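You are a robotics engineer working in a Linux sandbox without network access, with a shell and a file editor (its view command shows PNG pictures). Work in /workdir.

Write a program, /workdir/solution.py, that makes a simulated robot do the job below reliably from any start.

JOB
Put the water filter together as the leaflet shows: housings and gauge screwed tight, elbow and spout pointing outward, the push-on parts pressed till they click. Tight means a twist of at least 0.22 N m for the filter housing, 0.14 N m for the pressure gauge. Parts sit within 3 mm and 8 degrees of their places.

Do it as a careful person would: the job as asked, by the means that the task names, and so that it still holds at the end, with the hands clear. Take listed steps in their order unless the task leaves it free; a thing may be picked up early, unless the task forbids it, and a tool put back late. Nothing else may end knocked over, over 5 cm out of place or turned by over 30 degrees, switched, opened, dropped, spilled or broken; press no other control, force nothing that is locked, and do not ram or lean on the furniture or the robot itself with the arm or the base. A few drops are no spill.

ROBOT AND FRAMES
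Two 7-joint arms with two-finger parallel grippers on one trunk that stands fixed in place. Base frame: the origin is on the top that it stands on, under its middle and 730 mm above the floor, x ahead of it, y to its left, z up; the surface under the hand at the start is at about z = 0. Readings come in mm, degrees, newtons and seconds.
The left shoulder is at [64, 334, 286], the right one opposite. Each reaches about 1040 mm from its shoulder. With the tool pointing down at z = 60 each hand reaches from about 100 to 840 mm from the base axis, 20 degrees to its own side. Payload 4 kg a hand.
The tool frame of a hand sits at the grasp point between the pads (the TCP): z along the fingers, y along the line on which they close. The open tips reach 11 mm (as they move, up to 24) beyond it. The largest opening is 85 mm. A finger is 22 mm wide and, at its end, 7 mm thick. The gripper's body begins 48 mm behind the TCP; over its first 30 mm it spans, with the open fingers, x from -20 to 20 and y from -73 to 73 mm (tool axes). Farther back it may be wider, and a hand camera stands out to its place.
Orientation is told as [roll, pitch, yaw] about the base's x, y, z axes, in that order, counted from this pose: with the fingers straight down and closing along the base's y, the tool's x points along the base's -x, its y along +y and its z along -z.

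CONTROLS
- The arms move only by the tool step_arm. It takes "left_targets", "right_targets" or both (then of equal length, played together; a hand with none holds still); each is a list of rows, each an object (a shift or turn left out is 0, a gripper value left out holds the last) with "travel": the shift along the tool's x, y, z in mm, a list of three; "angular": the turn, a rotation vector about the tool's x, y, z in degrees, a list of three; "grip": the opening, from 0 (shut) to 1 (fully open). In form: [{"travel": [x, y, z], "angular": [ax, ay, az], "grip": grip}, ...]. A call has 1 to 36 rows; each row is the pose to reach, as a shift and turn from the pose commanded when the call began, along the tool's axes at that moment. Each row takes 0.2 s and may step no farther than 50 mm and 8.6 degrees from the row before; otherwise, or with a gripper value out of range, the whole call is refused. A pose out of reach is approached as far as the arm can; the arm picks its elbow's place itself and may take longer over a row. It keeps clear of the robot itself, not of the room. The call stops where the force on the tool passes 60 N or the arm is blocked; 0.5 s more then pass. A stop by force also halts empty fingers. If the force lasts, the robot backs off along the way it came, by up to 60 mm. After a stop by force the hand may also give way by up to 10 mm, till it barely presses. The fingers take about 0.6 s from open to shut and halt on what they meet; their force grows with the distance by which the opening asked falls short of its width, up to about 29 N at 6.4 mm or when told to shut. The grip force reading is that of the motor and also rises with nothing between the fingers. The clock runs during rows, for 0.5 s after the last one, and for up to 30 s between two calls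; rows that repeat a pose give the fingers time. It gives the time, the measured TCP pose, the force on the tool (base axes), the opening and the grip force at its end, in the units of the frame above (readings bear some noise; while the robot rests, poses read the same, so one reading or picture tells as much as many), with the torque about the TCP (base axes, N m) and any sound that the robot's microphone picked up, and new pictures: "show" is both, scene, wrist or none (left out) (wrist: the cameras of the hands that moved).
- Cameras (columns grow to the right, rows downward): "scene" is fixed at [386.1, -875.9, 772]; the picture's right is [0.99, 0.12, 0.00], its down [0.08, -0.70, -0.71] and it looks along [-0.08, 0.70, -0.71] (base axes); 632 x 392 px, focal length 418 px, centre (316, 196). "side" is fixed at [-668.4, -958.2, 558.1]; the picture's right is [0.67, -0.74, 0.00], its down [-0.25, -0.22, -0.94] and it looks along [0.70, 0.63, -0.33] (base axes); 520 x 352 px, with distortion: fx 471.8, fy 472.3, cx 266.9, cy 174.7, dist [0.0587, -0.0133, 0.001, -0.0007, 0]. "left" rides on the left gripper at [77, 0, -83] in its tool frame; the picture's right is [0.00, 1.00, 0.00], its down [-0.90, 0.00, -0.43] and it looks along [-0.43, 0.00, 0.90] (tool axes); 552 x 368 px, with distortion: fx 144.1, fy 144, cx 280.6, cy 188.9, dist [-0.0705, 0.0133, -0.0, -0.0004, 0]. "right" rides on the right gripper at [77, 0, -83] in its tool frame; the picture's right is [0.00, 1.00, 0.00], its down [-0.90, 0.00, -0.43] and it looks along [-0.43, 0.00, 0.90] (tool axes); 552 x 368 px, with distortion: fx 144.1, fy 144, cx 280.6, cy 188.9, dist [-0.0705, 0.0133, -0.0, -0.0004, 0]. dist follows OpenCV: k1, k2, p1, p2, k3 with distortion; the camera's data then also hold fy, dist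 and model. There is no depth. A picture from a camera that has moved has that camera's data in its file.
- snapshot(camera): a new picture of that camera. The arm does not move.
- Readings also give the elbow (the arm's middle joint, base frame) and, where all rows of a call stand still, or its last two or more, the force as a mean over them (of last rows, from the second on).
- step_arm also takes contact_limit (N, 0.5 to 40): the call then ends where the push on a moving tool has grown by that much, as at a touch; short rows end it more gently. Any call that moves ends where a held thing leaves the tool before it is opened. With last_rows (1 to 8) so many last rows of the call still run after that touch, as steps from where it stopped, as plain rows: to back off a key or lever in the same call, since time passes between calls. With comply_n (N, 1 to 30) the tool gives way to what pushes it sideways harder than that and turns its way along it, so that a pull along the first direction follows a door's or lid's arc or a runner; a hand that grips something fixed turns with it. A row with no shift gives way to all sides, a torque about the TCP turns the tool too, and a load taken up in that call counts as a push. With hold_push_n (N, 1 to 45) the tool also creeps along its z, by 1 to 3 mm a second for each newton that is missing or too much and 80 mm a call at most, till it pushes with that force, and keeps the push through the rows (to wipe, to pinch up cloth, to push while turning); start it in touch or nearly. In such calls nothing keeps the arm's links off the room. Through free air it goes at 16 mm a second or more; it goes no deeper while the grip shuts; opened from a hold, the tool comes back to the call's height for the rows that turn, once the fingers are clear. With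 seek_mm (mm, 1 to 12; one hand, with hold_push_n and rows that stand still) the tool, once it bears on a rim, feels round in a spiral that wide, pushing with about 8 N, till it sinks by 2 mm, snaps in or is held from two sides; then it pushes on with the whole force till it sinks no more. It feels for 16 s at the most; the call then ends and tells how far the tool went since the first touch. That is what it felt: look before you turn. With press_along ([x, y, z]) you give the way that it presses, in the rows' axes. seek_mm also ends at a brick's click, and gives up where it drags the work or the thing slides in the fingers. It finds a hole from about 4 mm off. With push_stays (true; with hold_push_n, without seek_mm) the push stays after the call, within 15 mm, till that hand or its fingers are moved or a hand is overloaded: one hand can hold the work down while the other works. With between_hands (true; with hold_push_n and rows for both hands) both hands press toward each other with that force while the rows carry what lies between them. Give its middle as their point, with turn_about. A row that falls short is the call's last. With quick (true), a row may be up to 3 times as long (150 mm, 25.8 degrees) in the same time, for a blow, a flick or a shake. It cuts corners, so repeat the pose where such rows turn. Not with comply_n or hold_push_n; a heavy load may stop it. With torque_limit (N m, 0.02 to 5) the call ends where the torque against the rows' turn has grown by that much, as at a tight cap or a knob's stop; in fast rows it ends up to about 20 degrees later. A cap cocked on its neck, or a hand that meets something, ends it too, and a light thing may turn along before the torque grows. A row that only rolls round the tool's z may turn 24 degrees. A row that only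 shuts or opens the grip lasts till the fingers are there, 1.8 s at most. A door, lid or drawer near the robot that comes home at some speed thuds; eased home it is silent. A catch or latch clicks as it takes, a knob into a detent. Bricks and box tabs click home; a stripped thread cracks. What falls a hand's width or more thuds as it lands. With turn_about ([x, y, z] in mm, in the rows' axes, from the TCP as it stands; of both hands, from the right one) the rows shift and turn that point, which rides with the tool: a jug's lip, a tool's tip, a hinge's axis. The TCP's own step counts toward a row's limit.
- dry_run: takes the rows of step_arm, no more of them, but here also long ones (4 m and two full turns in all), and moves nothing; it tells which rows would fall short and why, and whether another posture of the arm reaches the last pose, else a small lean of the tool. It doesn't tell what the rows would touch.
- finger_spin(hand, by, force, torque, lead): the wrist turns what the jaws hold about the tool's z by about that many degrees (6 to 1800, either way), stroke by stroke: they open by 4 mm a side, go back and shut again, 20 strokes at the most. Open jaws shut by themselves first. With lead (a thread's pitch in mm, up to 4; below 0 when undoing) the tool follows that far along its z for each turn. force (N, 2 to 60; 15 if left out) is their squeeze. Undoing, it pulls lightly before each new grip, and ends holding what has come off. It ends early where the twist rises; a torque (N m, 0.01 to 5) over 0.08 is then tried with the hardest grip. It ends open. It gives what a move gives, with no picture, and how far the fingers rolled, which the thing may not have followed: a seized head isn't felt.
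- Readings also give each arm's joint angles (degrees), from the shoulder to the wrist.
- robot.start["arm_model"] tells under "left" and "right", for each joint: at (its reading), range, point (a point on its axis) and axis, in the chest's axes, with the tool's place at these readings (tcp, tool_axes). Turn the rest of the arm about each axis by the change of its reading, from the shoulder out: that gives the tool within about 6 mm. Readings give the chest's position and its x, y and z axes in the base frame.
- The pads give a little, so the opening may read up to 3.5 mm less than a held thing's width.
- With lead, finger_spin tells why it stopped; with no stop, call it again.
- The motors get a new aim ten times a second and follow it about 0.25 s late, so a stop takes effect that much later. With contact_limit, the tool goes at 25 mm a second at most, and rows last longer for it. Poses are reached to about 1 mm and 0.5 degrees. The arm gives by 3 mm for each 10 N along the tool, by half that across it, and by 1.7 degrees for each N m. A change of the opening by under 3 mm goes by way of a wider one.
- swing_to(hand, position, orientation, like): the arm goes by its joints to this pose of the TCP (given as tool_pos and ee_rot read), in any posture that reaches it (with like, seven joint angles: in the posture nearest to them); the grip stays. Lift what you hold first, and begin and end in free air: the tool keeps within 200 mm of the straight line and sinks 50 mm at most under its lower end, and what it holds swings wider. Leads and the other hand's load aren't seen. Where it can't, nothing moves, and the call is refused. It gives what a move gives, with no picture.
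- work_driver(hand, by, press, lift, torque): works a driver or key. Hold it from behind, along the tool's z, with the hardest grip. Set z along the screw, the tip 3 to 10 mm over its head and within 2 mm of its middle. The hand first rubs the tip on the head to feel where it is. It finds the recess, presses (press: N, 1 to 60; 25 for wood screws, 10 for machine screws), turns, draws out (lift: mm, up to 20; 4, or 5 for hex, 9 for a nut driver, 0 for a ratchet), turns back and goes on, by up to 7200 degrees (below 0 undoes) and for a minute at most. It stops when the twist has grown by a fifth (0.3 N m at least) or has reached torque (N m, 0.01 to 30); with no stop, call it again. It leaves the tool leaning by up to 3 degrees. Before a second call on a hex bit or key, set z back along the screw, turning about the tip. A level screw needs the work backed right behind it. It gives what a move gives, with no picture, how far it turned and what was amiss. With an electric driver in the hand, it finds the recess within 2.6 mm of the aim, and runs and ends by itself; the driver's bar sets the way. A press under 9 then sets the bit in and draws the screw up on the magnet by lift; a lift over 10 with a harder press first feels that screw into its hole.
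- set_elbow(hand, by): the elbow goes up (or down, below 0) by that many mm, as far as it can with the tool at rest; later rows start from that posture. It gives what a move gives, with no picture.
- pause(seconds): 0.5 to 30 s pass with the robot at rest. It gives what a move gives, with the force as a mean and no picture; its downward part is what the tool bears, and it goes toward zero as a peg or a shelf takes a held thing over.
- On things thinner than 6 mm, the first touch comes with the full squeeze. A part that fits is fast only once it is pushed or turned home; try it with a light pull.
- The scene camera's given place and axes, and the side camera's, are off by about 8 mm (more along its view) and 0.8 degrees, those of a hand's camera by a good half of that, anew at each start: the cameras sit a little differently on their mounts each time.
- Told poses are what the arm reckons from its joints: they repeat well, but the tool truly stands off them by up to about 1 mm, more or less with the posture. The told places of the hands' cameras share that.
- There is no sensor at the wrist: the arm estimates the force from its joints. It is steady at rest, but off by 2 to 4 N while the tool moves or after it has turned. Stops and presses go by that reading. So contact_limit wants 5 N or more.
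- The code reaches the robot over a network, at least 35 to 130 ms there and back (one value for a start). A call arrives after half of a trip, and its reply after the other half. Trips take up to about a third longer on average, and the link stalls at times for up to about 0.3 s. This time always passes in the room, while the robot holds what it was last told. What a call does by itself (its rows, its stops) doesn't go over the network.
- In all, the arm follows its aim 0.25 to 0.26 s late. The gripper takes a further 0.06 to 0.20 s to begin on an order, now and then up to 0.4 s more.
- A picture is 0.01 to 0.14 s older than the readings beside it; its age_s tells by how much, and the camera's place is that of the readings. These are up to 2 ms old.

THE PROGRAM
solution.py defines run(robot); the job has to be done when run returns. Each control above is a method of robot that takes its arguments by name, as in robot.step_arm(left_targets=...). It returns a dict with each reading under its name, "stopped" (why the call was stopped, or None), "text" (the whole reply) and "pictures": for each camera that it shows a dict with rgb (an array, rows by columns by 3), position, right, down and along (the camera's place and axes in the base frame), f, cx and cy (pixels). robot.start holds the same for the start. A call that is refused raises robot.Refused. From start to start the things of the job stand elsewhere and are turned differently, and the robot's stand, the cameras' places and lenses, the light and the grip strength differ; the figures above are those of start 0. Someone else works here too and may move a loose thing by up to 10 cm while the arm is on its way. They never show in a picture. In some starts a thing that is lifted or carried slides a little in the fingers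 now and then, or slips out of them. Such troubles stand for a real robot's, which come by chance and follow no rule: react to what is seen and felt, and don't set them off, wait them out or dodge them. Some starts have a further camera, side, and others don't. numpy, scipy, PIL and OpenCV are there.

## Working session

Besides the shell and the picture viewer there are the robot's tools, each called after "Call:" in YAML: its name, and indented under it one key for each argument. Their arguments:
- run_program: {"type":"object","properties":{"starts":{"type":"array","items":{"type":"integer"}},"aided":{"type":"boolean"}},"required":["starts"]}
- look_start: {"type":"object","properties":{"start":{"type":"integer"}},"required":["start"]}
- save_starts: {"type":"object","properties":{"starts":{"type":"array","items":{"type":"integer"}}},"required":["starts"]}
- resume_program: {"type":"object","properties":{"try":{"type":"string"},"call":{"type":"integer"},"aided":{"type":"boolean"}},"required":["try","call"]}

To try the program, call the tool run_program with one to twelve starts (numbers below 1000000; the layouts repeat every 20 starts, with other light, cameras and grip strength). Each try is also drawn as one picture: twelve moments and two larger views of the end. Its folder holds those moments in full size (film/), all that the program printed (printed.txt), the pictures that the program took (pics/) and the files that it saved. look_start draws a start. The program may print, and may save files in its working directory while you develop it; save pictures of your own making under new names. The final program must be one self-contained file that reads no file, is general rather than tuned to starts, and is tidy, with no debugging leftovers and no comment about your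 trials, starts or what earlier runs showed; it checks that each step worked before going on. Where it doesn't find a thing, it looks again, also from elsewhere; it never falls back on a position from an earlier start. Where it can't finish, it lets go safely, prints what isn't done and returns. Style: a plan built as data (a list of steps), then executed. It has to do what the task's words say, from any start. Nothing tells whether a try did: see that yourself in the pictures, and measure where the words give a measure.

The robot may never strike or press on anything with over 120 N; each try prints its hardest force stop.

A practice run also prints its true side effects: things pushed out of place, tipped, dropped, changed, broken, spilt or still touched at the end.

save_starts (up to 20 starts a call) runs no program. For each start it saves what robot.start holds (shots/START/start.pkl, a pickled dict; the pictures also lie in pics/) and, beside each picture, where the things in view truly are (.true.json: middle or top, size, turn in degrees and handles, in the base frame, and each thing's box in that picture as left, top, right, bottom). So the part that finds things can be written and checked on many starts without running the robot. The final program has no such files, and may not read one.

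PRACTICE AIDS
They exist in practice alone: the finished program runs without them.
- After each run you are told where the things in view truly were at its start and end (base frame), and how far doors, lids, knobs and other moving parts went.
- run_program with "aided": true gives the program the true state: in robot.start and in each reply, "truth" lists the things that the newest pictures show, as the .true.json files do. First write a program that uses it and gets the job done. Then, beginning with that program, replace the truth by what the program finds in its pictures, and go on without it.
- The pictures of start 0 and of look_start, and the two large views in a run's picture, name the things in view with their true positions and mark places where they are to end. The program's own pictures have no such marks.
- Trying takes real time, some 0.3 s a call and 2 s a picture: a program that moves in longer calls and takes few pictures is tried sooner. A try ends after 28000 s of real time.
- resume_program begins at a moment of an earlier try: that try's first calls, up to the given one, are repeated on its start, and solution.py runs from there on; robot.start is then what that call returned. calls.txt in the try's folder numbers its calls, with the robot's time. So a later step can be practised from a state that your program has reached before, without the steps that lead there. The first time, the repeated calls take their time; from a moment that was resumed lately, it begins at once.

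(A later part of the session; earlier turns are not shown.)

Call:
run_program:
  starts: [42,43,44,45,46,47,52,53,54,55,57,61]
  aided: true

```text
start 42: the program ran to its end; ended at 491 s after 277 calls; force stops 0; side effects: wf housing2 is still touched; picture: runs/022_start42/film.png
truly, at the start (base frame, mm): filter base middle [254.0, 132.0, 28.0], turned -88.0 degrees; sealing ring middle [227.0, 548.0, 19.0], turned 87.0 degrees; white cartridge middle [401.0, 236.0, 49.0], turned 94.0 degrees; centering cap middle [130.0, 406.0, 8.0], turned 131.0 degrees; sealing ring middle [222.0, 468.0, 19.0], turned 87.0 degrees; black cartridge middle [374.0, 483.0, 49.0], turned -86.0 degrees; centering cap middle [427.0, 322.0, 8.0], turned -2.0 degrees; sealing ring middle [217.0, 389.0, 19.0], turned 87.0 degrees; green cartridge middle [370.0, 404.0, 49.0], turned -8.0 degrees; centering cap middle [87.0, 596.0, 8.0], turned -68.0 degrees; inlet screen middle [131.0, 186.0, 12.0], turned 4.0 degrees; spout collar middle [165.0, -298.0, 4.0], turned 58.0 degrees; filter housing middle [85.0, -87.0, 62.0], turned 83.0 degrees; filter housing middle [324.0, -60.0, 62.0], turned -104.0 degrees; filter housing middle [346.0, -204.0, 62.0], turned -56.0 degrees; inlet elbow middle [490.0, 106.0, 20.0], turned 0.0 degrees
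truly, at the end (base frame, mm): filter base middle [254.0, 132.0, 28.0], turned -88.0 degrees; sealing ring middle [282.0, 218.0, 28.0], turned 18.0 degrees; white cartridge middle [281.0, 218.0, 90.0], turned 85.0 degrees; centering cap middle [286.0, 49.0, 139.0], turned 52.0 degrees; sealing ring middle [285.0, 133.0, 28.0], turned 8.0 degrees; black cartridge middle [284.0, 133.0, 90.0], turned -165.0 degrees; centering cap middle [284.0, 133.0, 139.0], turned -11.0 degrees; sealing ring middle [287.0, 48.0, 28.0], turned 67.0 degrees; green cartridge middle [287.0, 48.0, 90.0], turned -67.0 degrees; centering cap middle [281.0, 218.0, 139.0], turned -176.0 degrees; inlet screen middle [131.0, 186.0, 12.0], turned 4.0 degrees; spout collar middle [165.0, -298.0, 4.0], turned 58.0 degrees; filter housing middle [85.0, -87.0, 62.0], turned 83.0 degrees; filter housing middle [324.0, -60.0, 62.0], turned -104.0 degrees; filter housing middle [281.0, 218.0, 92.0], turned 84.0 degrees; inlet elbow middle [490.0, 106.0, 20.0], turned 0.0 degrees
  swing None [39. -2. 39.  1.  1. -0. -1.]
  swing None [-30.   1. -30.  -1.   1.   0.  -0.]
Traceback (most recent call last):
  File "solution.py", line 1610, in run
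    try: _run(robot)
         ~~~~^^^^^^^
  File "solution.py", line 1526, in run
    carry_out(bench, step)
    ~~~~~~~~~^^^^^^^^^^^^^
  File "solution.py", line 1564, in g
    r=f(*a,**k)
  File "solution.py", line 1512, in carry_out
    fit_part(bench, hand, step)
    ~~~~~~~~^^^^^^^^^^^^^^^^^^^
  File "solution.py", line 1491, in fit_part
    screw_tight(hand, step, way.sweep)
    ~~~~~~~~~~~^^^^^^^^^^^^^^^^^^^^^^^
  File "solution.py", line 1448, in screw_tight
    if total < 360 * (turns - 1.5) or hand.sounds["crack"]:
                                      ~~~~~~~~~~~^^^^^^^^^
TypeError: list indices must be integers or slices, not str

real 710

start 43: the program ran to its end; ended at 847 s after 502 calls; force stops 0; side effects: wf housing2 is still touched; picture: runs/022_start43/film.png
truly, at the start (base frame, mm): filter base middle [335.0, -209.0, 28.0], turned -7.0 degrees; sealing ring middle [148.0, 104.0, 19.0], turned 92.0 degrees; white cartridge middle [258.0, 61.0, 49.0], turned -17.0 degrees; centering cap middle [329.0, 104.0, 8.0], turned -115.0 degrees; sealing ring middle [151.0, 24.0, 19.0], turned 92.0 degrees; black cartridge middle [366.0, -9.0, 49.0], turned 26.0 degrees; centering cap middle [363.0, -78.0, 8.0], turned -167.0 degrees; sealing ring middle [155.0, -56.0, 19.0], turned 92.0 degrees; green cartridge middle [237.0, -58.0, 49.0], turned 165.0 degrees; centering cap middle [335.0, 182.0, 8.0], turned -60.0 degrees; inlet screen middle [133.0, -235.0, 12.0], turned 38.0 degrees; spout collar middle [164.0, -371.0, 4.0], turned 12.0 degrees; filter housing middle [403.0, -363.0, 62.0], turned 17.0 degrees; filter housing middle [74.0, -440.0, 62.0], turned -26.0 degrees; filter housing middle [315.0, -408.0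, 62.0], turned -121.0 degrees; inlet elbow middle [180.0, -479.0, 20.0], turned 87.0 degrees
truly, at the end (base frame, mm): filter base middle [334.0, -209.0, 28.0], turned -6.0 degrees; sealing ring middle [422.0, -189.0, 28.0], turned 116.0 degrees; white cartridge middle [253.0, -170.0, 90.0], turned -34.0 degrees; centering cap middle [253.0, -170.0, 139.0], turned -143.0 degrees; sealing ring middle [338.0, -180.0, 28.0], turned 85.0 degrees; black cartridge middle [338.0, -179.0, 90.0], turned 23.0 degrees; centering cap middle [338.0, -179.0, 139.0], turned -174.0 degrees; sealing ring middle [253.0, -170.0, 28.0], turned 96.0 degrees; green cartridge middle [422.0, -189.0, 90.0], turned 128.0 degrees; centering cap middle [422.0, -188.0, 139.0], turned -82.0 degrees; inlet screen middle [133.0, -235.0, 12.0], turned 38.0 degrees; spout collar middle [164.0, -371.0, 4.0], turned 12.0 degrees; filter housing middle [403.0, -363.0, 62.0], turned 17.0 degrees; filter housing middle [74.0, -440.0, 62.0], turned -26.0 degrees; filter housing middle [253.0, -171.0, 92.0], turned 43.0 degrees; inlet elbow middle [180.0, -479.0, 20.0], turned 87.0 degrees
  swing None [27. -1. 28.  1. -0.  0.  1.]
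Traceback (most recent call last):
  File "solution.py", line 1610, in run
    try: _run(robot)
         ~~~~^^^^^^^
  File "solution.py", line 1526, in run
    carry_out(bench, step)
    ~~~~~~~~~^^^^^^^^^^^^^
  File "solution.py", line 1564, in g
    r=f(*a,**k)
  File "solution.py", line 1512, in carry_out
    fit_part(bench, hand, step)
    ~~~~~~~~^^^^^^^^^^^^^^^^^^^
  File "solution.py", line 1491, in fit_part
    screw_tight(hand, step, way.sweep)
    ~~~~~~~~~~~^^^^^^^^^^^^^^^^^^^^^^^
  File "solution.py", line 1448, in screw_tight
    if total < 360 * (turns - 1.5) or hand.sounds["crack"]:
                                      ~~~~~~~~~~~^^^^^^^^^
TypeError: list indices must be integers or slices, not str

real 1155

start 44: the program ran to its end; ended at 482 s after 272 calls; force stops 0; side effects: wf housing2 is still touched; picture: runs/022_start44/film.png
truly, at the start (base frame, mm): filter base middle [532.0, -127.0, 28.0], turned 179.0 degrees; sealing ring middle [776.0, -474.0, 19.0], turned -43.0 degrees; white cartridge middle [538.0, -573.0, 49.0], turned -45.0 degrees; centering cap middle [381.0, -329.0, 8.0], turned -138.0 degrees; sealing ring middle [718.0, -419.0, 19.0], turned -43.0 degrees; black cartridge middle [484.0, -529.0, 49.0], turned 12.0 degrees; centering cap middle [599.0, -490.0, 8.0], turned -6.0 degrees; sealing ring middle [660.0, -364.0, 19.0], turned -43.0 degrees; green cartridge middle [468.0, -446.0, 49.0], turned 103.0 degrees; centering cap middle [809.0, -242.0, 8.0], turned 127.0 degrees; inlet screen middle [365.0, -267.0, 12.0], turned 153.0 degrees; spout collar middle [110.0, -7.0, 4.0], turned -106.0 degrees; filter housing middle [109.0, -209.0, 62.0], turned -96.0 degrees; filter housing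 middle [231.0, -332.0, 62.0], turned -80.0 degrees; filter housing middle [376.0, 46.0, 62.0], turned 110.0 degrees; inlet elbow middle [315.0, 126.0, 20.0], turned -40.0 degrees
truly, at the end (base frame, mm): filter base middle [531.0, -127.0, 28.0], turned 179.0 degrees; sealing ring middle [446.0, -155.0, 28.0], turned -15.0 degrees; white cartridge middle [616.0, -159.0, 90.0], turned -7.0 degrees; centering cap middle [531.0, -157.0, 139.0], turned -99.0 degrees; sealing ring middle [531.0, -157.0, 28.0], turned -14.0 degrees; black cartridge middle [531.0, -157.0, 90.0], turned -19.0 degrees; centering cap middle [616.0, -159.0, 139.0], turned 32.0 degrees; sealing ring middle [616.0, -159.0, 28.0], turned -4.0 degrees; green cartridge middle [445.0, -155.0, 90.0], turned 151.0 degrees; centering cap middle [445.0, -155.0, 139.0], turned 146.0 degrees; inlet screen middle [365.0, -267.0, 12.0], turned 153.0 degrees; spout collar middle [110.0, -7.0, 4.0], turned -106.0 degrees; filter housing middle [109.0, -209.0, 62.0], turned -96.0 degrees; filter housing middle [231.0, -332.0, 62.0], turned -80.0 degrees; filter housing middle [616.0, -159.0, 92.0], turned -150.0 degrees; inlet elbow middle [315.0, 126.0, 20.0], turned -40.0 degrees
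Traceback (most recent call last):
  File "solution.py", line 1610, in run
    try: _run(robot)
         ~~~~^^^^^^^
  File "solution.py", line 1526, in run
    carry_out(bench, step)
    ~~~~~~~~~^^^^^^^^^^^^^
  File "solution.py", line 1564, in g
    r=f(*a,**k)
  File "solution.py", line 1512, in carry_out
    fit_part(bench, hand, step)
    ~~~~~~~~^^^^^^^^^^^^^^^^^^^
  File "solution.py", line 1491, in fit_part
    screw_tight(hand, step, way.sweep)
    ~~~~~~~~~~~^^^^^^^^^^^^^^^^^^^^^^^
  File "solution.py", line 1448, in screw_tight
    if total < 360 * (turns - 1.5) or hand.sounds["crack"]:
                                      ~~~~~~~~~~~^^^^^^^^^
TypeError: list indices must be integers or slices, not str

real 730

start 45: the program ran to its end; ended at 681 s after 334 calls; force stops 0; side effects: wf housing0 is still touched; picture: runs/022_start45/film.png
truly, at the start (base frame, mm): filter base middle [255.0, 30.0, 28.0], turned -90.0 degrees; sealing ring middle [207.0, 444.0, 19.0], turned 88.0 degrees; white cartridge middle [96.0, 65.0, 49.0], turned 74.0 degrees; centering cap middle [16.0, 134.0, 8.0], turned -120.0 degrees; sealing ring middle [204.0, 364.0, 19.0], turned 88.0 degrees; black cartridge middle [353.0, 236.0, 49.0], turned 93.0 degrees; centering cap middle [444.0, 42.0, 8.0], turned 173.0 degrees; sealing ring middle [201.0, 285.0, 19.0], turned 88.0 degrees; green cartridge middle [447.0, -36.0, 49.0], turned -11.0 degrees; centering cap middle [316.0, 327.0, 8.0], turned 12.0 degrees; inlet screen middle [381.0, 153.0, 12.0], turned 8.0 degrees; spout collar middle [239.0, -175.0, 4.0], turned -156.0 degrees; filter housing middle [441.0, -114.0, 62.0], turned -10.0 degrees; filter housing middle [351.0, -308.0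, 62.0], turned -85.0 degrees; filter housing middle [187.0, -296.0, 62.0], turned 105.0 degrees; inlet elbow middle [153.0, -156.0, 20.0], turned 143.0 degrees
truly, at the end (base frame, mm): filter base middle [256.0, 32.0, 28.0], turned -89.0 degrees; sealing ring middle [285.0, 33.0, 28.0], turned 7.0 degrees; white cartridge middle [285.0, 117.0, 90.0], turned 115.0 degrees; centering cap middle [287.0, -52.0, 139.0], turned -169.0 degrees; sealing ring middle [287.0, -52.0, 28.0], turned -180.0 degrees; black cartridge middle [286.0, 32.0, 90.0], turned 83.0 degrees; centering cap middle [286.0, 32.0, 139.0], turned 164.0 degrees; sealing ring middle [284.0, 117.0, 28.0], turned -161.0 degrees; green cartridge middle [287.0, -52.0, 90.0], turned -21.0 degrees; centering cap middle [285.0, 118.0, 139.0], turned -27.0 degrees; inlet screen middle [381.0, 153.0, 12.0], turned 8.0 degrees; spout collar middle [239.0, -175.0, 4.0], turned -156.0 degrees; filter housing middle [285.0, 117.0, 92.0], turned 100.0 degrees; filter housing middle [351.0, -308.0, 62.0], turned -85.0 degrees; filter housing middle [187.0, -296.0, 62.0], turned 105.0 degrees; inlet elbow middle [153.0, -156.0, 20.0], turned 143.0 degrees
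Traceback (most recent call last):
  File "solution.py", line 1610, in run
    try: _run(robot)
         ~~~~^^^^^^^
  File "solution.py", line 1526, in run
    carry_out(bench, step)
    ~~~~~~~~~^^^^^^^^^^^^^
  File "solution.py", line 1564, in g
    r=f(*a,**k)
  File "solution.py", line 1512, in carry_out
    fit_part(bench, hand, step)
    ~~~~~~~~^^^^^^^^^^^^^^^^^^^
  File "solution.py", line 1491, in fit_part
    screw_tight(hand, step, way.sweep)
    ~~~~~~~~~~~^^^^^^^^^^^^^^^^^^^^^^^
  File "solution.py", line 1448, in screw_tight
    if total < 360 * (turns - 1.5) or hand.sounds["crack"]:
                                      ~~~~~~~~~~~^^^^^^^^^
TypeError: list indices must be integers or slices, not str

real 943

start 46: the program ran to its end; ended at 1026 s after 562 calls; force stops 0; side effects: wf housing2 is still touched; picture: runs/022_start46/film.png
truly, at the start (base frame, mm): filter base middle [278.0, 245.0, 28.0], turned -90.0 degrees; sealing ring middle [217.0, 660.0, 19.0], turned 90.0 degrees; white cartridge middle [514.0, 363.0, 49.0], turned 36.0 degrees; centering cap middle [33.0, 693.0, 8.0], turned 99.0 degrees; sealing ring middle [217.0, 580.0, 19.0], turned 90.0 degrees; black cartridge middle [-19.0, 418.0, 49.0], turned -63.0 degrees; centering cap middle [57.0, 489.0, 8.0], turned -101.0 degrees; sealing ring middle [218.0, 500.0, 19.0], turned 90.0 degrees; green cartridge middle [434.0, 259.0, 49.0], turned -145.0 degrees; centering cap middle [297.0, 551.0, 8.0], turned 78.0 degrees; inlet screen middle [377.0, -18.0, 12.0], turned -124.0 degrees; spout collar middle [219.0, 27.0, 4.0], turned -84.0 degrees; filter housing middle [417.0, 347.0, 62.0], turned -62.0 degrees; filter housing middle [64.0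, 193.0, 62.0], turned 1.0 degrees; filter housing middle [254.0, -38.0, 62.0], turned -89.0 degrees; inlet elbow middle [471.0, 141.0, 20.0], turned 98.0 degrees
truly, at the end (base frame, mm): filter base middle [278.0, 246.0, 28.0], turned -90.0 degrees; sealing ring middle [308.0, 245.0, 28.0], turned 21.0 degrees; white cartridge middle [309.0, 331.0, 90.0], turned 26.0 degrees; centering cap middle [308.0, 331.0, 139.0], turned 10.0 degrees; sealing ring middle [309.0, 330.0, 28.0], turned 10.0 degrees; black cartridge middle [308.0, 246.0, 90.0], turned -164.0 degrees; centering cap middle [307.0, 160.0, 139.0], turned 139.0 degrees; sealing ring middle [308.0, 160.0, 28.0], turned 30.0 degrees; green cartridge middle [308.0, 160.0, 90.0], turned -146.0 degrees; centering cap middle [308.0, 246.0, 139.0], turned -60.0 degrees; inlet screen middle [377.0, -18.0, 12.0], turned -124.0 degrees; spout collar middle [219.0, 27.0, 4.0], turned -84.0 degrees; filter housing middle [417.0, 347.0, 62.0], turned -62.0 degrees; filter housing middle [64.0, 193.0, 62.0], turned 1.0 degrees; filter housing middle [308.0, 330.0, 92.0], turned 80.0 degrees; inlet elbow middle [471.0, 141.0, 20.0], turned 98.0 degrees
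  swing None [25. -0. 26.  0. -0.  0.  1.]
  swing None [30. -1. 30.  1.  1.  0. -0.]
  swing None [-31.   1. -31.  -1.   1.   0.  -1.]
  swing None [31. -1. 32.  1.  0.  0.  1.]
  swing None [-33.   1. -32.  -1.   0.  -0.   0.]
Traceback (most recent call last):
  File "solution.py", line 1610, in run
    try: _run(robot)
         ~~~~^^^^^^^
  File "solution.py", line 1526, in run
    carry_out(bench, step)
    ~~~~~~~~~^^^^^^^^^^^^^
  File "solution.py", line 1564, in g
    r=f(*a,**k)
  File "solution.py", line 1512, in carry_out
    fit_part(bench, hand, step)
    ~~~~~~~~^^^^^^^^^^^^^^^^^^^
  File "solution.py", line 1491, in fit_part
    screw_tight(hand, step, way.sweep)
    ~~~~~~~~~~~^^^^^^^^^^^^^^^^^^^^^^^
  File "solution.py", line 1448, in screw_tight
    if total < 360 * (turns - 1.5) or hand.sounds["crack"]:
                                      ~~~~~~~~~~~^^^^^^^^^
TypeError: list indices must be integers or slices, not str

real 1324

start 47: the program ran to its end; ended at 198 s after 96 calls; force stops 0; side effects: none; picture: runs/022_start47/film.png
truly, at the start (base frame, mm): filter base middle [188.0, -82.0, 28.0], turned -85.0 degrees; sealing ring middle [164.0, 307.0, 19.0], turned 89.0 degrees; white cartridge middle [324.0, 14.0, 49.0], turned -34.0 degrees; centering cap middle [320.0, 416.0, 8.0], turned -166.0 degrees; sealing ring middle [162.0, 227.0, 19.0], turned 89.0 degrees; black cartridge middle [52.0, 204.0, 49.0], turned -121.0 degrees; centering cap middle [294.0, 251.0, 8.0], turned -79.0 degrees; sealing ring middle [161.0, 147.0, 19.0], turned 89.0 degrees; green cartridge middle [387.0, 138.0, 49.0], turned -53.0 degrees; centering cap middle [303.0, 324.0, 8.0], turned -52.0 degrees; inlet screen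 middle [414.0, -299.0, 12.0], turned -105.0 degrees; spout collar middle [-25.0, -242.0, 4.0], turned 34.0 degrees; filter housing middle [447.0, -48.0, 62.0], turned 140.0 degrees; filter housing middle [467.0, -261.0, 62.0], turned 88.0 degrees; filter housing middle [410.0, -494.0, 62.0], turned 46.0 degrees; inlet elbow middle [26.0, -115.0, 20.0], turned -129.0 degrees
truly, at the end (base frame, mm): filter base middle [188.0, -82.0, 28.0], turned -85.0 degrees; sealing ring middle [164.0, 307.0, 19.0], turned 89.0 degrees; white cartridge middle [324.0, 14.0, 49.0], turned -34.0 degrees; centering cap middle [320.0, 416.0, 8.0], turned -166.0 degrees; sealing ring middle [218.0, -79.0, 28.0], turned 115.0 degrees; black cartridge middle [52.0, 204.0, 49.0], turned -121.0 degrees; centering cap middle [294.0, 251.0, 8.0], turned -79.0 degrees; sealing ring middle [211.0, 5.0, 28.0], turned 97.0 degrees; green cartridge middle [387.0, 138.0, 49.0], turned -53.0 degrees; centering cap middle [303.0, 324.0, 8.0], turned -52.0 degrees; inlet screen middle [414.0, -299.0, 12.0], turned -105.0 degrees; spout collar middle [-25.0, -242.0, 4.0], turned 34.0 degrees; filter housing middle [447.0, -48.0, 62.0], turned 140.0 degrees; filter housing middle [467.0, -261.0, 62.0], turned 88.0 degrees; filter housing middle [410.0, -494.0, 62.0], turned 46.0 degrees; inlet elbow middle [26.0, -115.0, 20.0], turned -129.0 degrees
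  swing None [31. -1. 31.  1.  1. -0. -0.]
REFUSED swing_to it found no way there; nothing moved {'hand': 'right', 'position': [164.3495517433393, 307.8742751070596, 195.64049313941126], 'orientation': [0.0, -7.999999999999998, -160.0], 'like': [77.50446852293847, 57.31710288740708, 0.0, 34.67214522605154, 0.0, 92.32857928527916, -57.25004922408083]}
REFUSED swing_to it found no way there; nothing moved {'hand': 'right', 'position': [164.3495517433393, 307.8742751070596, 195.64049313941126], 'orientation': [0.0, -7.999999999999998, -160.0], 'like': [77.50446852293847, 57.31710288740708, 0.0, 34.67214522605154, 0.0, 92.32857928527916, -57.25004922408083]}
REFUSED swing_to it found no way there; nothing moved {'hand': 'right', 'position': [164.3495517433393, 307.8742751070596, 195.64049313941126], 'orientation': [0.0, -7.999999999999998, -160.0], 'like': [77.50446852293847, 57.31710288740708, 0.0, 34.67214522605154, 0.0, 92.32857928527916, -57.25004922408083]}
Stopped: it found no way there; nothing moved
real 351

start 52: the program ran to its end; ended at 700 s after 419 calls; force stops 0; side effects: wf housing0 is still touched; picture: runs/022_start52/film.png
truly, at the start (base frame, mm): filter base middle [246.0, 484.0, 28.0], turned -89.0 degrees; sealing ring middle [229.0, 849.0, 19.0], turned 97.0 degrees; white cartridge middle [393.0, 522.0, 49.0], turned 11.0 degrees; centering cap middle [71.0, 559.0, 8.0], turned 120.0 degrees; sealing ring middle [239.0, 770.0, 19.0], turned 97.0 degrees; black cartridge middle [422.0, 838.0, 49.0], turned -92.0 degrees; centering cap middle [345.0, 757.0, 8.0], turned 35.0 degrees; sealing ring middle [249.0, 690.0, 19.0], turned 97.0 degrees; green cartridge middle [66.0, 849.0, 49.0], turned -61.0 degrees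; centering cap middle [523.0, 518.0, 8.0], turned 157.0 degrees; inlet screen middle [101.0, 492.0, 12.0], turned -107.0 degrees; spout collar middle [350.0, 281.0, 4.0], turned -92.0 degrees; filter housing middle [340.0, 150.0, 62.0], turned -27.0 degrees; filter housing middle [498.0, 126.0, 62.0], turned 122.0 degrees; filter housing middle [348.0, 60.0, 62.0], turned -75.0 degrees; inlet elbow middle [413.0, 439.0, 20.0], turned 164.0 degrees
truly, at the end (base frame, mm): filter base middle [244.0, 485.0, 28.0], turned -88.0 degrees; sealing ring middle [277.0, 401.0, 28.0], turned 79.0 degrees; white cartridge middle [271.0, 572.0, 90.0], turned 33.0 degrees; centering cap middle [278.0, 402.0, 139.0], turned 51.0 degrees; sealing ring middle [274.0, 487.0, 28.0], turned 109.0 degrees; black cartridge middle [274.0, 487.0, 90.0], turned -109.0 degrees; centering cap middle [274.0, 487.0, 139.0], turned 9.0 degrees; sealing ring middle [271.0, 571.0, 28.0], turned 18.0 degrees; green cartridge middle [277.0, 402.0, 90.0], turned -109.0 degrees; centering cap middle [271.0, 572.0, 139.0], turned -170.0 degrees; inlet screen middle [101.0, 492.0, 12.0], turned -107.0 degrees; spout collar middle [350.0, 281.0, 4.0], turned -92.0 degrees; filter housing middle [271.0, 571.0, 92.0], turned 143.0 degrees; filter housing middle [498.0, 126.0, 62.0], turned 122.0 degrees; filter housing middle [348.0, 60.0, 62.0], turned -75.0 degrees; inlet elbow middle [413.0, 439.0, 20.0], turned 164.0 degrees
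NOT SEATED centering cap
Traceback (most recent call last):
  File "solution.py", line 1610, in run
    try: _run(robot)
         ~~~~^^^^^^^
  File "solution.py", line 1526, in run
    carry_out(bench, step)
    ~~~~~~~~~^^^^^^^^^^^^^
  File "solution.py", line 1564, in g
    r=f(*a,**k)
  File "solution.py", line 1512, in carry_out
    fit_part(bench, hand, step)
    ~~~~~~~~^^^^^^^^^^^^^^^^^^^
  File "solution.py", line 1491, in fit_part
    screw_tight(hand, step, way.sweep)
    ~~~~~~~~~~~^^^^^^^^^^^^^^^^^^^^^^^
  File "solution.py", line 1448, in screw_tight
    if total < 360 * (turns - 1.5) or hand.sounds["crack"]:
                                      ~~~~~~~~~~~^^^^^^^^^
TypeError: list indices must be integers or slices, not str

real 962

start 53: the program ran to its end; ended at 187 s after 46 calls; force stops 0; side effects: none; picture: runs/022_start53/film.png
truly, at the start (base frame, mm): filter base middle [334.0, 128.0, 28.0], turned 177.0 degrees; sealing ring middle [212.0, 446.0, 19.0], turned 90.0 degrees; white cartridge middle [340.0, 429.0, 49.0], turned 176.0 degrees; centering cap middle [397.0, 308.0, 8.0], turned -93.0 degrees; sealing ring middle [212.0, 366.0, 19.0], turned 90.0 degrees; black cartridge middle [105.0, 568.0, 49.0], turned -36.0 degrees; centering cap middle [406.0, 416.0, 8.0], turned -171.0 degrees; sealing ring middle [212.0, 286.0, 19.0], turned 90.0 degrees; green cartridge middle [108.0, 135.0, 49.0], turned -88.0 degrees; centering cap middle [336.0, 548.0, 8.0], turned -169.0 degrees; inlet screen middle [68.0, -78.0, 12.0], turned -32.0 degrees; spout collar middle [154.0, -377.0, 4.0], turned -161.0 degrees; filter housing middle [228.0, -46.0, 62.0], turned -62.0 degrees; filter housing middle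 [505.0, -334.0, 62.0], turned 129.0 degrees; filter housing middle [0.0, -119.0, 62.0], turned 12.0 degrees; inlet elbow middle [382.0, -34.0, 20.0], turned -84.0 degrees
truly, at the end (base frame, mm): filter base middle [334.0, 128.0, 28.0], turned 177.0 degrees; sealing ring middle [71.0, 474.0, 19.0], turned 84.0 degrees; white cartridge middle [125.0, 514.0, 49.0], turned -148.0 degrees; centering cap middle [90.0, 355.0, 16.0], turned 156.0 degrees; sealing ring middle [62.0, 396.0, 19.0], turned 85.0 degrees; black cartridge middle [21.0, 575.0, 49.0], turned -38.0 degrees; centering cap middle [107.0, 441.0, 14.0], turned 110.0 degrees; sealing ring middle [62.0, 315.0, 19.0], turned 88.0 degrees; green cartridge middle [108.0, 135.0, 49.0], turned -88.0 degrees; centering cap middle [148.0, 624.0, 8.0], turned 108.0 degrees; inlet screen middle [68.0, -78.0, 12.0], turned -32.0 degrees; spout collar middle [154.0, -377.0, 4.0], turned -161.0 degrees; filter housing middle [228.0, -46.0, 62.0], turned -62.0 degrees; filter housing middle [505.0, -334.0, 62.0], turned 129.0 degrees; filter housing middle [0.0, -119.0, 62.0], turned 12.0 degrees; inlet elbow middle [382.0, -34.0, 20.0], turned -84.0 degrees
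Stopped: the left hand did not get where it was sent
real 333

start 54: the program ran to its end; ended at 524 s after 283 calls; force stops 0; side effects: wf housing2 is still touched; picture: runs/022_start54/film.png
truly, at the start (base frame, mm): filter base middle [240.0, -464.0, 28.0], turned 91.0 degrees; sealing ring middle [193.0, -866.0, 19.0], turned -90.0 degrees; white cartridge middle [388.0, -555.0, 49.0], turned 104.0 degrees; centering cap middle [67.0, -685.0, 8.0], turned 124.0 degrees; sealing ring middle [193.0, -786.0, 19.0], turned -90.0 degrees; black cartridge middle [455.0, -806.0, 49.0], turned 91.0 degrees; centering cap middle [406.0, -708.0, 8.0], turned 100.0 degrees; sealing ring middle [193.0, -706.0, 19.0], turned -90.0 degrees; green cartridge middle [112.0, -755.0, 49.0], turned 171.0 degrees; centering cap middle [287.0, -962.0, 8.0], turned -122.0 degrees; inlet screen middle [253.0, -277.0, 12.0], turned -165.0 degrees; spout collar middle [154.0, -6.0, 4.0], turned -157.0 degrees; filter housing middle [416.0, -347.0, 62.0], turned -75.0 degrees; filter housing middle [112.0, -240.0, 62.0], turned -7.0 degrees; filter housing middle [205.0, -154.0, 62.0], turned 121.0 degrees; inlet elbow middle [100.0, -444.0, 20.0], turned -129.0 degrees
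truly, at the end (base frame, mm): filter base middle [240.0, -465.0, 28.0], turned 91.0 degrees; sealing ring middle [212.0, -551.0, 28.0], turned -89.0 degrees; white cartridge middle [211.0, -551.0, 90.0], turned 74.0 degrees; centering cap middle [209.0, -381.0, 139.0], turned 148.0 degrees; sealing ring middle [209.0, -381.0, 28.0], turned 100.0 degrees; black cartridge middle [210.0, -466.0, 90.0], turned 132.0 degrees; centering cap middle [210.0, -466.0, 139.0], turned 110.0 degrees; sealing ring middle [210.0, -466.0, 28.0], turned -180.0 degrees; green cartridge middle [209.0, -381.0, 90.0], turned -158.0 degrees; centering cap middle [212.0, -551.0, 139.0], turned -112.0 degrees; inlet screen middle [253.0, -277.0, 12.0], turned -165.0 degrees; spout collar middle [154.0, -6.0, 4.0], turned -157.0 degrees; filter housing middle [416.0, -347.0, 62.0], turned -75.0 degrees; filter housing middle [112.0, -240.0, 62.0], turned -7.0 degrees; filter housing middle [212.0, -550.0, 92.0], turned 134.0 degrees; inlet elbow middle [100.0, -444.0, 20.0], turned -129.0 degrees
Traceback (most recent call last):
  File "solution.py", line 1610, in run
    try: _run(robot)
         ~~~~^^^^^^^
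  File "solution.py", line 1526, in run
    carry_out(bench, step)
    ~~~~~~~~~^^^^^^^^^^^^^
  File "solution.py", line 1564, in g
    r=f(*a,**k)
  File "solution.py", line 1512, in carry_out
    fit_part(bench, hand, step)
    ~~~~~~~~^^^^^^^^^^^^^^^^^^^
  File "solution.py", line 1491, in fit_part
    screw_tight(hand, step, way.sweep)
    ~~~~~~~~~~~^^^^^^^^^^^^^^^^^^^^^^^
  File "solution.py", line 1448, in screw_tight
    if total < 360 * (turns - 1.5) or hand.sounds["crack"]:
                                      ~~~~~~~~~~~^^^^^^^^^
TypeError: list indices must be integers or slices, not str

real 742

start 55: the program ran to its end; ended at 656 s after 422 calls; force stops 0; side effects: wf housing2 is still touched; picture: runs/022_start55/film.png
truly, at the start (base frame, mm): filter base middle [213.0, 571.0, 28.0], turned -83.0 degrees; sealing ring middle [212.0, 946.0, 19.0], turned 90.0 degrees; white cartridge middle [444.0, 985.0, 49.0], turned 112.0 degrees; centering cap middle [308.0, 1022.0, 8.0], turned 4.0 degrees; sealing ring middle [212.0, 866.0, 19.0], turned 90.0 degrees; black cartridge middle [398.0, 790.0, 49.0], turned -128.0 degrees; centering cap middle [319.0, 783.0, 8.0], turned -54.0 degrees; sealing ring middle [212.0, 786.0, 19.0], turned 90.0 degrees; green cartridge middle [348.0, 697.0, 49.0], turned -178.0 degrees; centering cap middle [325.0, 897.0, 8.0], turned 142.0 degrees; inlet screen middle [441.0, 177.0, 12.0], turned 53.0 degrees; spout collar middle [398.0, 341.0, 4.0], turned 95.0 degrees; filter housing middle [363.0, 493.0, 62.0], turned -88.0 degrees; filter housing middle [498.0, 451.0, 62.0], turned 118.0 degrees; filter housing middle [288.0, 370.0, 62.0], turned -162.0 degrees; inlet elbow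 middle [207.0, 286.0, 20.0], turned 63.0 degrees
truly, at the end (base frame, mm): filter base middle [213.0, 570.0, 28.0], turned -84.0 degrees; sealing ring middle [253.0, 488.0, 28.0], turned 117.0 degrees; white cartridge middle [234.0, 658.0, 90.0], turned 119.0 degrees; centering cap middle [252.0, 489.0, 139.0], turned 10.0 degrees; sealing ring middle [243.0, 572.0, 28.0], turned 112.0 degrees; black cartridge middle [244.0, 573.0, 90.0], turned -122.0 degrees; centering cap middle [234.0, 658.0, 139.0], turned -48.0 degrees; sealing ring middle [234.0, 658.0, 28.0], turned -164.0 degrees; green cartridge middle [253.0, 489.0, 90.0], turned 178.0 degrees; centering cap middle [244.0, 573.0, 139.0], turned 128.0 degrees; inlet screen middle [441.0, 177.0, 12.0], turned 53.0 degrees; spout collar middle [398.0, 341.0, 4.0], turned 95.0 degrees; filter housing middle [363.0, 493.0, 62.0], turned -88.0 degrees; filter housing middle [498.0, 451.0, 62.0], turned 118.0 degrees; filter housing middle [234.0, 657.0, 92.0], turned -18.0 degrees; inlet elbow middle [207.0, 286.0, 20.0], turned 63.0 degrees
Traceback (most recent call last):
  File "solution.py", line 1610, in run
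    try: _run(robot)
         ~~~~^^^^^^^
  File "solution.py", line 1526, in run
    carry_out(bench, step)
    ~~~~~~~~~^^^^^^^^^^^^^
  File "solution.py", line 1564, in g
    r=f(*a,**k)
  File "solution.py", line 1512, in carry_out
    fit_part(bench, hand, step)
    ~~~~~~~~^^^^^^^^^^^^^^^^^^^
  File "solution.py", line 1491, in fit_part
    screw_tight(hand, step, way.sweep)
    ~~~~~~~~~~~^^^^^^^^^^^^^^^^^^^^^^^
  File "solution.py", line 1448, in screw_tight
    if total < 360 * (turns - 1.5) or hand.sounds["crack"]:
                                      ~~~~~~~~~~~^^^^^^^^^
TypeError: list indices must be integers or slices, not str

real 946

start 57: the program ran to its end; ended at 496 s after 296 calls; force stops 0; side effects: wf housing2 is still touched; picture: runs/022_start57/film.png
truly, at the start (base frame, mm): filter base middle [238.0, 265.0, 28.0], turned -87.0 degrees; sealing ring middle [217.0, 643.0, 19.0], turned 90.0 degrees; white cartridge middle [305.0, 574.0, 49.0], turned -161.0 degrees; centering cap middle [64.0, 439.0, 8.0], turned -72.0 degrees; sealing ring middle [216.0, 563.0, 19.0], turned 90.0 degrees; black cartridge middle [425.0, 420.0, 49.0], turned -69.0 degrees; centering cap middle [131.0, 546.0, 8.0], turned 162.0 degrees; sealing ring middle [215.0, 483.0, 19.0], turned 90.0 degrees; green cartridge middle [459.0, 300.0, 49.0], turned -108.0 degrees; centering cap middle [396.0, 642.0, 8.0], turned 123.0 degrees; inlet screen middle [362.0, -130.0, 12.0], turned -38.0 degrees; spout collar middle [188.0, -182.0, 4.0], turned -88.0 degrees; filter housing middle [137.0, -69.0, 62.0], turned 149.0 degrees; filter housing middle [516.0, 186.0, 62.0], turned 102.0 degrees; filter housing middle [324.0, 22.0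, 62.0], turned 108.0 degrees; inlet elbow middle [408.0, 218.0, 20.0], turned -105.0 degrees
truly, at the end (base frame, mm): filter base middle [239.0, 266.0, 28.0], turned -87.0 degrees; sealing ring middle [273.0, 183.0, 28.0], turned 71.0 degrees; white cartridge middle [264.0, 352.0, 90.0], turned 162.0 degrees; centering cap middle [275.0, 183.0, 139.0], turned 160.0 degrees; sealing ring middle [263.0, 352.0, 28.0], turned 62.0 degrees; black cartridge middle [269.0, 267.0, 90.0], turned -115.0 degrees; centering cap middle [269.0, 268.0, 139.0], turned 86.0 degrees; sealing ring middle [269.0, 267.0, 28.0], turned 23.0 degrees; green cartridge middle [274.0, 183.0, 90.0], turned -145.0 degrees; centering cap middle [264.0, 353.0, 139.0], turned 106.0 degrees; inlet screen middle [362.0, -130.0, 12.0], turned -38.0 degrees; spout collar middle [188.0, -182.0, 4.0], turned -88.0 degrees; filter housing middle [137.0, -69.0, 62.0], turned 149.0 degrees; filter housing middle [516.0, 186.0, 62.0], turned 102.0 degrees; filter housing middle [264.0, 352.0, 92.0], turned -82.0 degrees; inlet elbow middle [408.0, 218.0, 20.0], turned -105.0 degrees
  swing None [-31.   1. -30.  -1.  -0.  -0.   1.]
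  swing None [27. -1. 27.  1.  1.  0. -1.]
  swing None [-36.   1. -36.  -1.   1.  -0.  -0.]
Traceback (most recent call last):
  File "solution.py", line 1610, in run
    try: _run(robot)
         ~~~~^^^^^^^
  File "solution.py", line 1526, in run
    carry_out(bench, step)
    ~~~~~~~~~^^^^^^^^^^^^^
  File "solution.py", line 1564, in g
    r=f(*a,**k)
  File "solution.py", line 1512, in carry_out
    fit_part(bench, hand, step)
    ~~~~~~~~^^^^^^^^^^^^^^^^^^^
  File "solution.py", line 1491, in fit_part
    screw_tight(hand, step, way.sweep)
    ~~~~~~~~~~~^^^^^^^^^^^^^^^^^^^^^^^
  File "solution.py", line 1448, in screw_tight
    if total < 360 * (turns - 1.5) or hand.sounds["crack"]:
                                      ~~~~~~~~~~~^^^^^^^^^
TypeError: list indices must be integers or slices, not str

real 678

start 61: the program ran to its end; ended at 578 s after 298 calls; force stops 0; side effects: wf housing1 is still touched; picture: runs/022_start61/film.png
truly, at the start (base frame, mm): filter base middle [242.0, 66.0, 28.0], turned 86.0 degrees; sealing ring middle [212.0, 446.0, 19.0], turned 90.0 degrees; white cartridge middle [399.0, 404.0, 49.0], turned -11.0 degrees; centering cap middle [507.0, 169.0, 8.0], turned 5.0 degrees; sealing ring middle [212.0, 366.0, 19.0], turned 90.0 degrees; black cartridge middle [364.0, 489.0, 49.0], turned 155.0 degrees; centering cap middle [73.0, 444.0, 8.0], turned 49.0 degrees; sealing ring middle [212.0, 286.0, 19.0], turned 90.0 degrees; green cartridge middle [362.0, 276.0, 49.0], turned -179.0 degrees; centering cap middle [298.0, 364.0, 8.0], turned -40.0 degrees; inlet screen middle [173.0, -208.0, 12.0], turned -169.0 degrees; spout collar middle [64.0, -104.0, 4.0], turned 176.0 degrees; filter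 housing middle [473.0, 69.0, 62.0], turned 17.0 degrees; filter housing middle [426.0, -391.0, 62.0], turned -103.0 degrees; filter housing middle [313.0, -209.0, 62.0], turned 78.0 degrees; inlet elbow middle [388.0, -152.0, 20.0], turned -109.0 degrees
truly, at the end (base frame, mm): filter base middle [240.0, 65.0, 28.0], turned 85.0 degrees; sealing ring middle [218.0, 152.0, 28.0], turned 126.0 degrees; white cartridge middle [203.0, -18.0, 90.0], turned -66.0 degrees; centering cap middle [203.0, -18.0, 139.0], turned -3.0 degrees; sealing ring middle [210.0, 67.0, 28.0], turned 8.0 degrees; black cartridge middle [211.0, 67.0, 90.0], turned 70.0 degrees; centering cap middle [217.0, 151.0, 139.0], turned -76.0 degrees; sealing ring middle [203.0, -18.0, 28.0], turned -176.0 degrees; green cartridge middle [217.0, 152.0, 90.0], turned 146.0 degrees; centering cap middle [211.0, 67.0, 139.0], turned -115.0 degrees; inlet screen middle [173.0, -208.0, 12.0], turned -169.0 degrees; spout collar middle [64.0, -104.0, 4.0], turned 176.0 degrees; filter housing middle [473.0, 69.0, 62.0], turned 17.0 degrees; filter housing middle [203.0, -17.0, 92.0], turned 59.0 degrees; filter housing middle [313.0, -209.0, 62.0], turned 78.0 degrees; inlet elbow middle [388.0, -152.0, 20.0], turned -109.0 degrees
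  swing None [37. -1. 37.  1.  1.  0.  0.]
  swing None [-36.   1. -36.  -1.   1.  -0.  -0.]
Traceback (most recent call last):
  File "solution.py", line 1610, in run
    try: _run(robot)
         ~~~~^^^^^^^
  File "solution.py", line 1526, in run
    carry_out(bench, step)
    ~~~~~~~~~^^^^^^^^^^^^^
  File "solution.py", line 1564, in g
    r=f(*a,**k)
  File "solution.py", line 1512, in carry_out
    fit_part(bench, hand, step)
    ~~~~~~~~^^^^^^^^^^^^^^^^^^^
  File "solution.py", line 1491, in fit_part
    screw_tight(hand, step, way.sweep)
    ~~~~~~~~~~~^^^^^^^^^^^^^^^^^^^^^^^
  File "solution.py", line 1448, in screw_tight
    if total < 360 * (turns - 1.5) or hand.sounds["crack"]:
                                      ~~~~~~~~~~~^^^^^^^^^
TypeError: list indices must be integers or slices, not str

real 789
```

```bash
cd /workdir && for d in runs/022_*; do echo "== $d $(grep STEP $d/trace.txt | tail -1)"; grep -e TROUBLE -e LOST $d/trace.txt | cut -c1-150 | head -12; done
```

```text
== runs/022_start42 [235|400] STEP 9 filter housing real 593
== runs/022_start43 [456|742] STEP 9 filter housing real 1023
[168|379] TROUBLE the black cartridge is not in the fingers
[316|544] TROUBLE the black cartridge finds no way on
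[433|713]  LOST [('centering cap', array([335.8, 182. ,   0. ,   0. ]))] sup 0.05 like 0.00
== runs/022_start44 [230|385] STEP 9 filter housing real 602
== runs/022_start45 [286|579] STEP 9 filter housing real 741
== runs/022_start46 [283|517] STEP 9 filter housing real 736
[290|529]  LOST [('filter housing', array([254.2, -36.4,   0. ,   0. ]))] sup 0.66 like 0.11
[304|556]  LOST [('filter housing', array([253.6, -36.4,   0. ,   0. ]))] sup 0.61 like 0.08
[316|578]  LOST [('filter housing', array([254.3, -37. ,   0. ,   0. ]))] sup 0.63 like 0.05
[330|602]  LOST [('filter housing', array([253.9, -36.8,   0. ,   0. ]))] sup 0.63 like 0.12
[342|624]  LOST [('filter housing', array([254.3, -36.8,   0. ,   0. ]))] sup 0.64 like 0.08
[354|645]  LOST [('filter housing', array([254.1, -36.8,   0. ,   0. ]))] sup 0.63 like 0.11
[366|666]  LOST [('filter housing', array([254.2, -36.9,   0. ,   0. ]))] sup 0.62 like 0.11
[382|695]  LOST [('filter housing', array([254.5, -37.1,   0. ,   0. ]))] sup 0.64 like 0.08
[389|710] TROUBLE the filter housing could not be picked up
[399|720]  LOST [('filter housing', array([254.1, -37. ,   0. ,   0. ]))] sup 0.63 like 0.14
[411|742]  LOST [('filter housing', array([254.2, -36.8,   0. ,   0. ]))] sup 0.63 like 0.11
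[423|764]  LOST [('filter housing', array([254.1, -36.9,   0. ,   0. ]))] sup 0.63 like 0.09
== runs/022_start47 [80|183] STEP 2 sealing ring real 325
== runs/022_start52 [365|586] STEP 9 filter housing real 742
[159|307]  LOST [('green cartridge', array([ 66.8, 848.9,   0. ,   0. ]))] sup 0.67 like 0.14
[171|326]  LOST [('green cartridge', array([ 66.7, 849.4,   0. ,   0. ]))] sup 0.70 like 0.13
[183|347]  LOST [('green cartridge', array([ 66.7, 849.1,   0. ,   0. ]))] sup 0.69 like 0.11
[195|369]  LOST [('green cartridge', array([ 66.9, 849.6,   0. ,   0. ]))] sup 0.66 like 0.14
[207|391]  LOST [('green cartridge', array([ 66.7, 849.4,   0. ,   0. ]))] sup 0.67 like 0.13
[219|413]  LOST [('green cartridge', array([ 66.8, 849.3,   0. ,   0. ]))] sup 0.69 like 0.14
== runs/022_start53 
[45|183] TROUBLE the left hand did not get where it was sent
== runs/022_start54 [233|415] STEP 9 filter housing real 603
== runs/022_start55 [379|563] STEP 9 filter housing real 771
[175|288] TROUBLE the sealing ring finds no way on
[191|313]  LOST [('sealing ring', array([520.3, 590.4,   0. ,  30. ]))] sup 0.09 like 0.05
[194|317]  LOST [('sealing ring', array([530.3, 578.5,   0. ,   0. ]))] sup 0.95 like 0.00
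== runs/022_start57 [253|394] STEP 9 filter housing real 547
== runs/022_start61 [251|477] STEP 9 filter housing real 650
```

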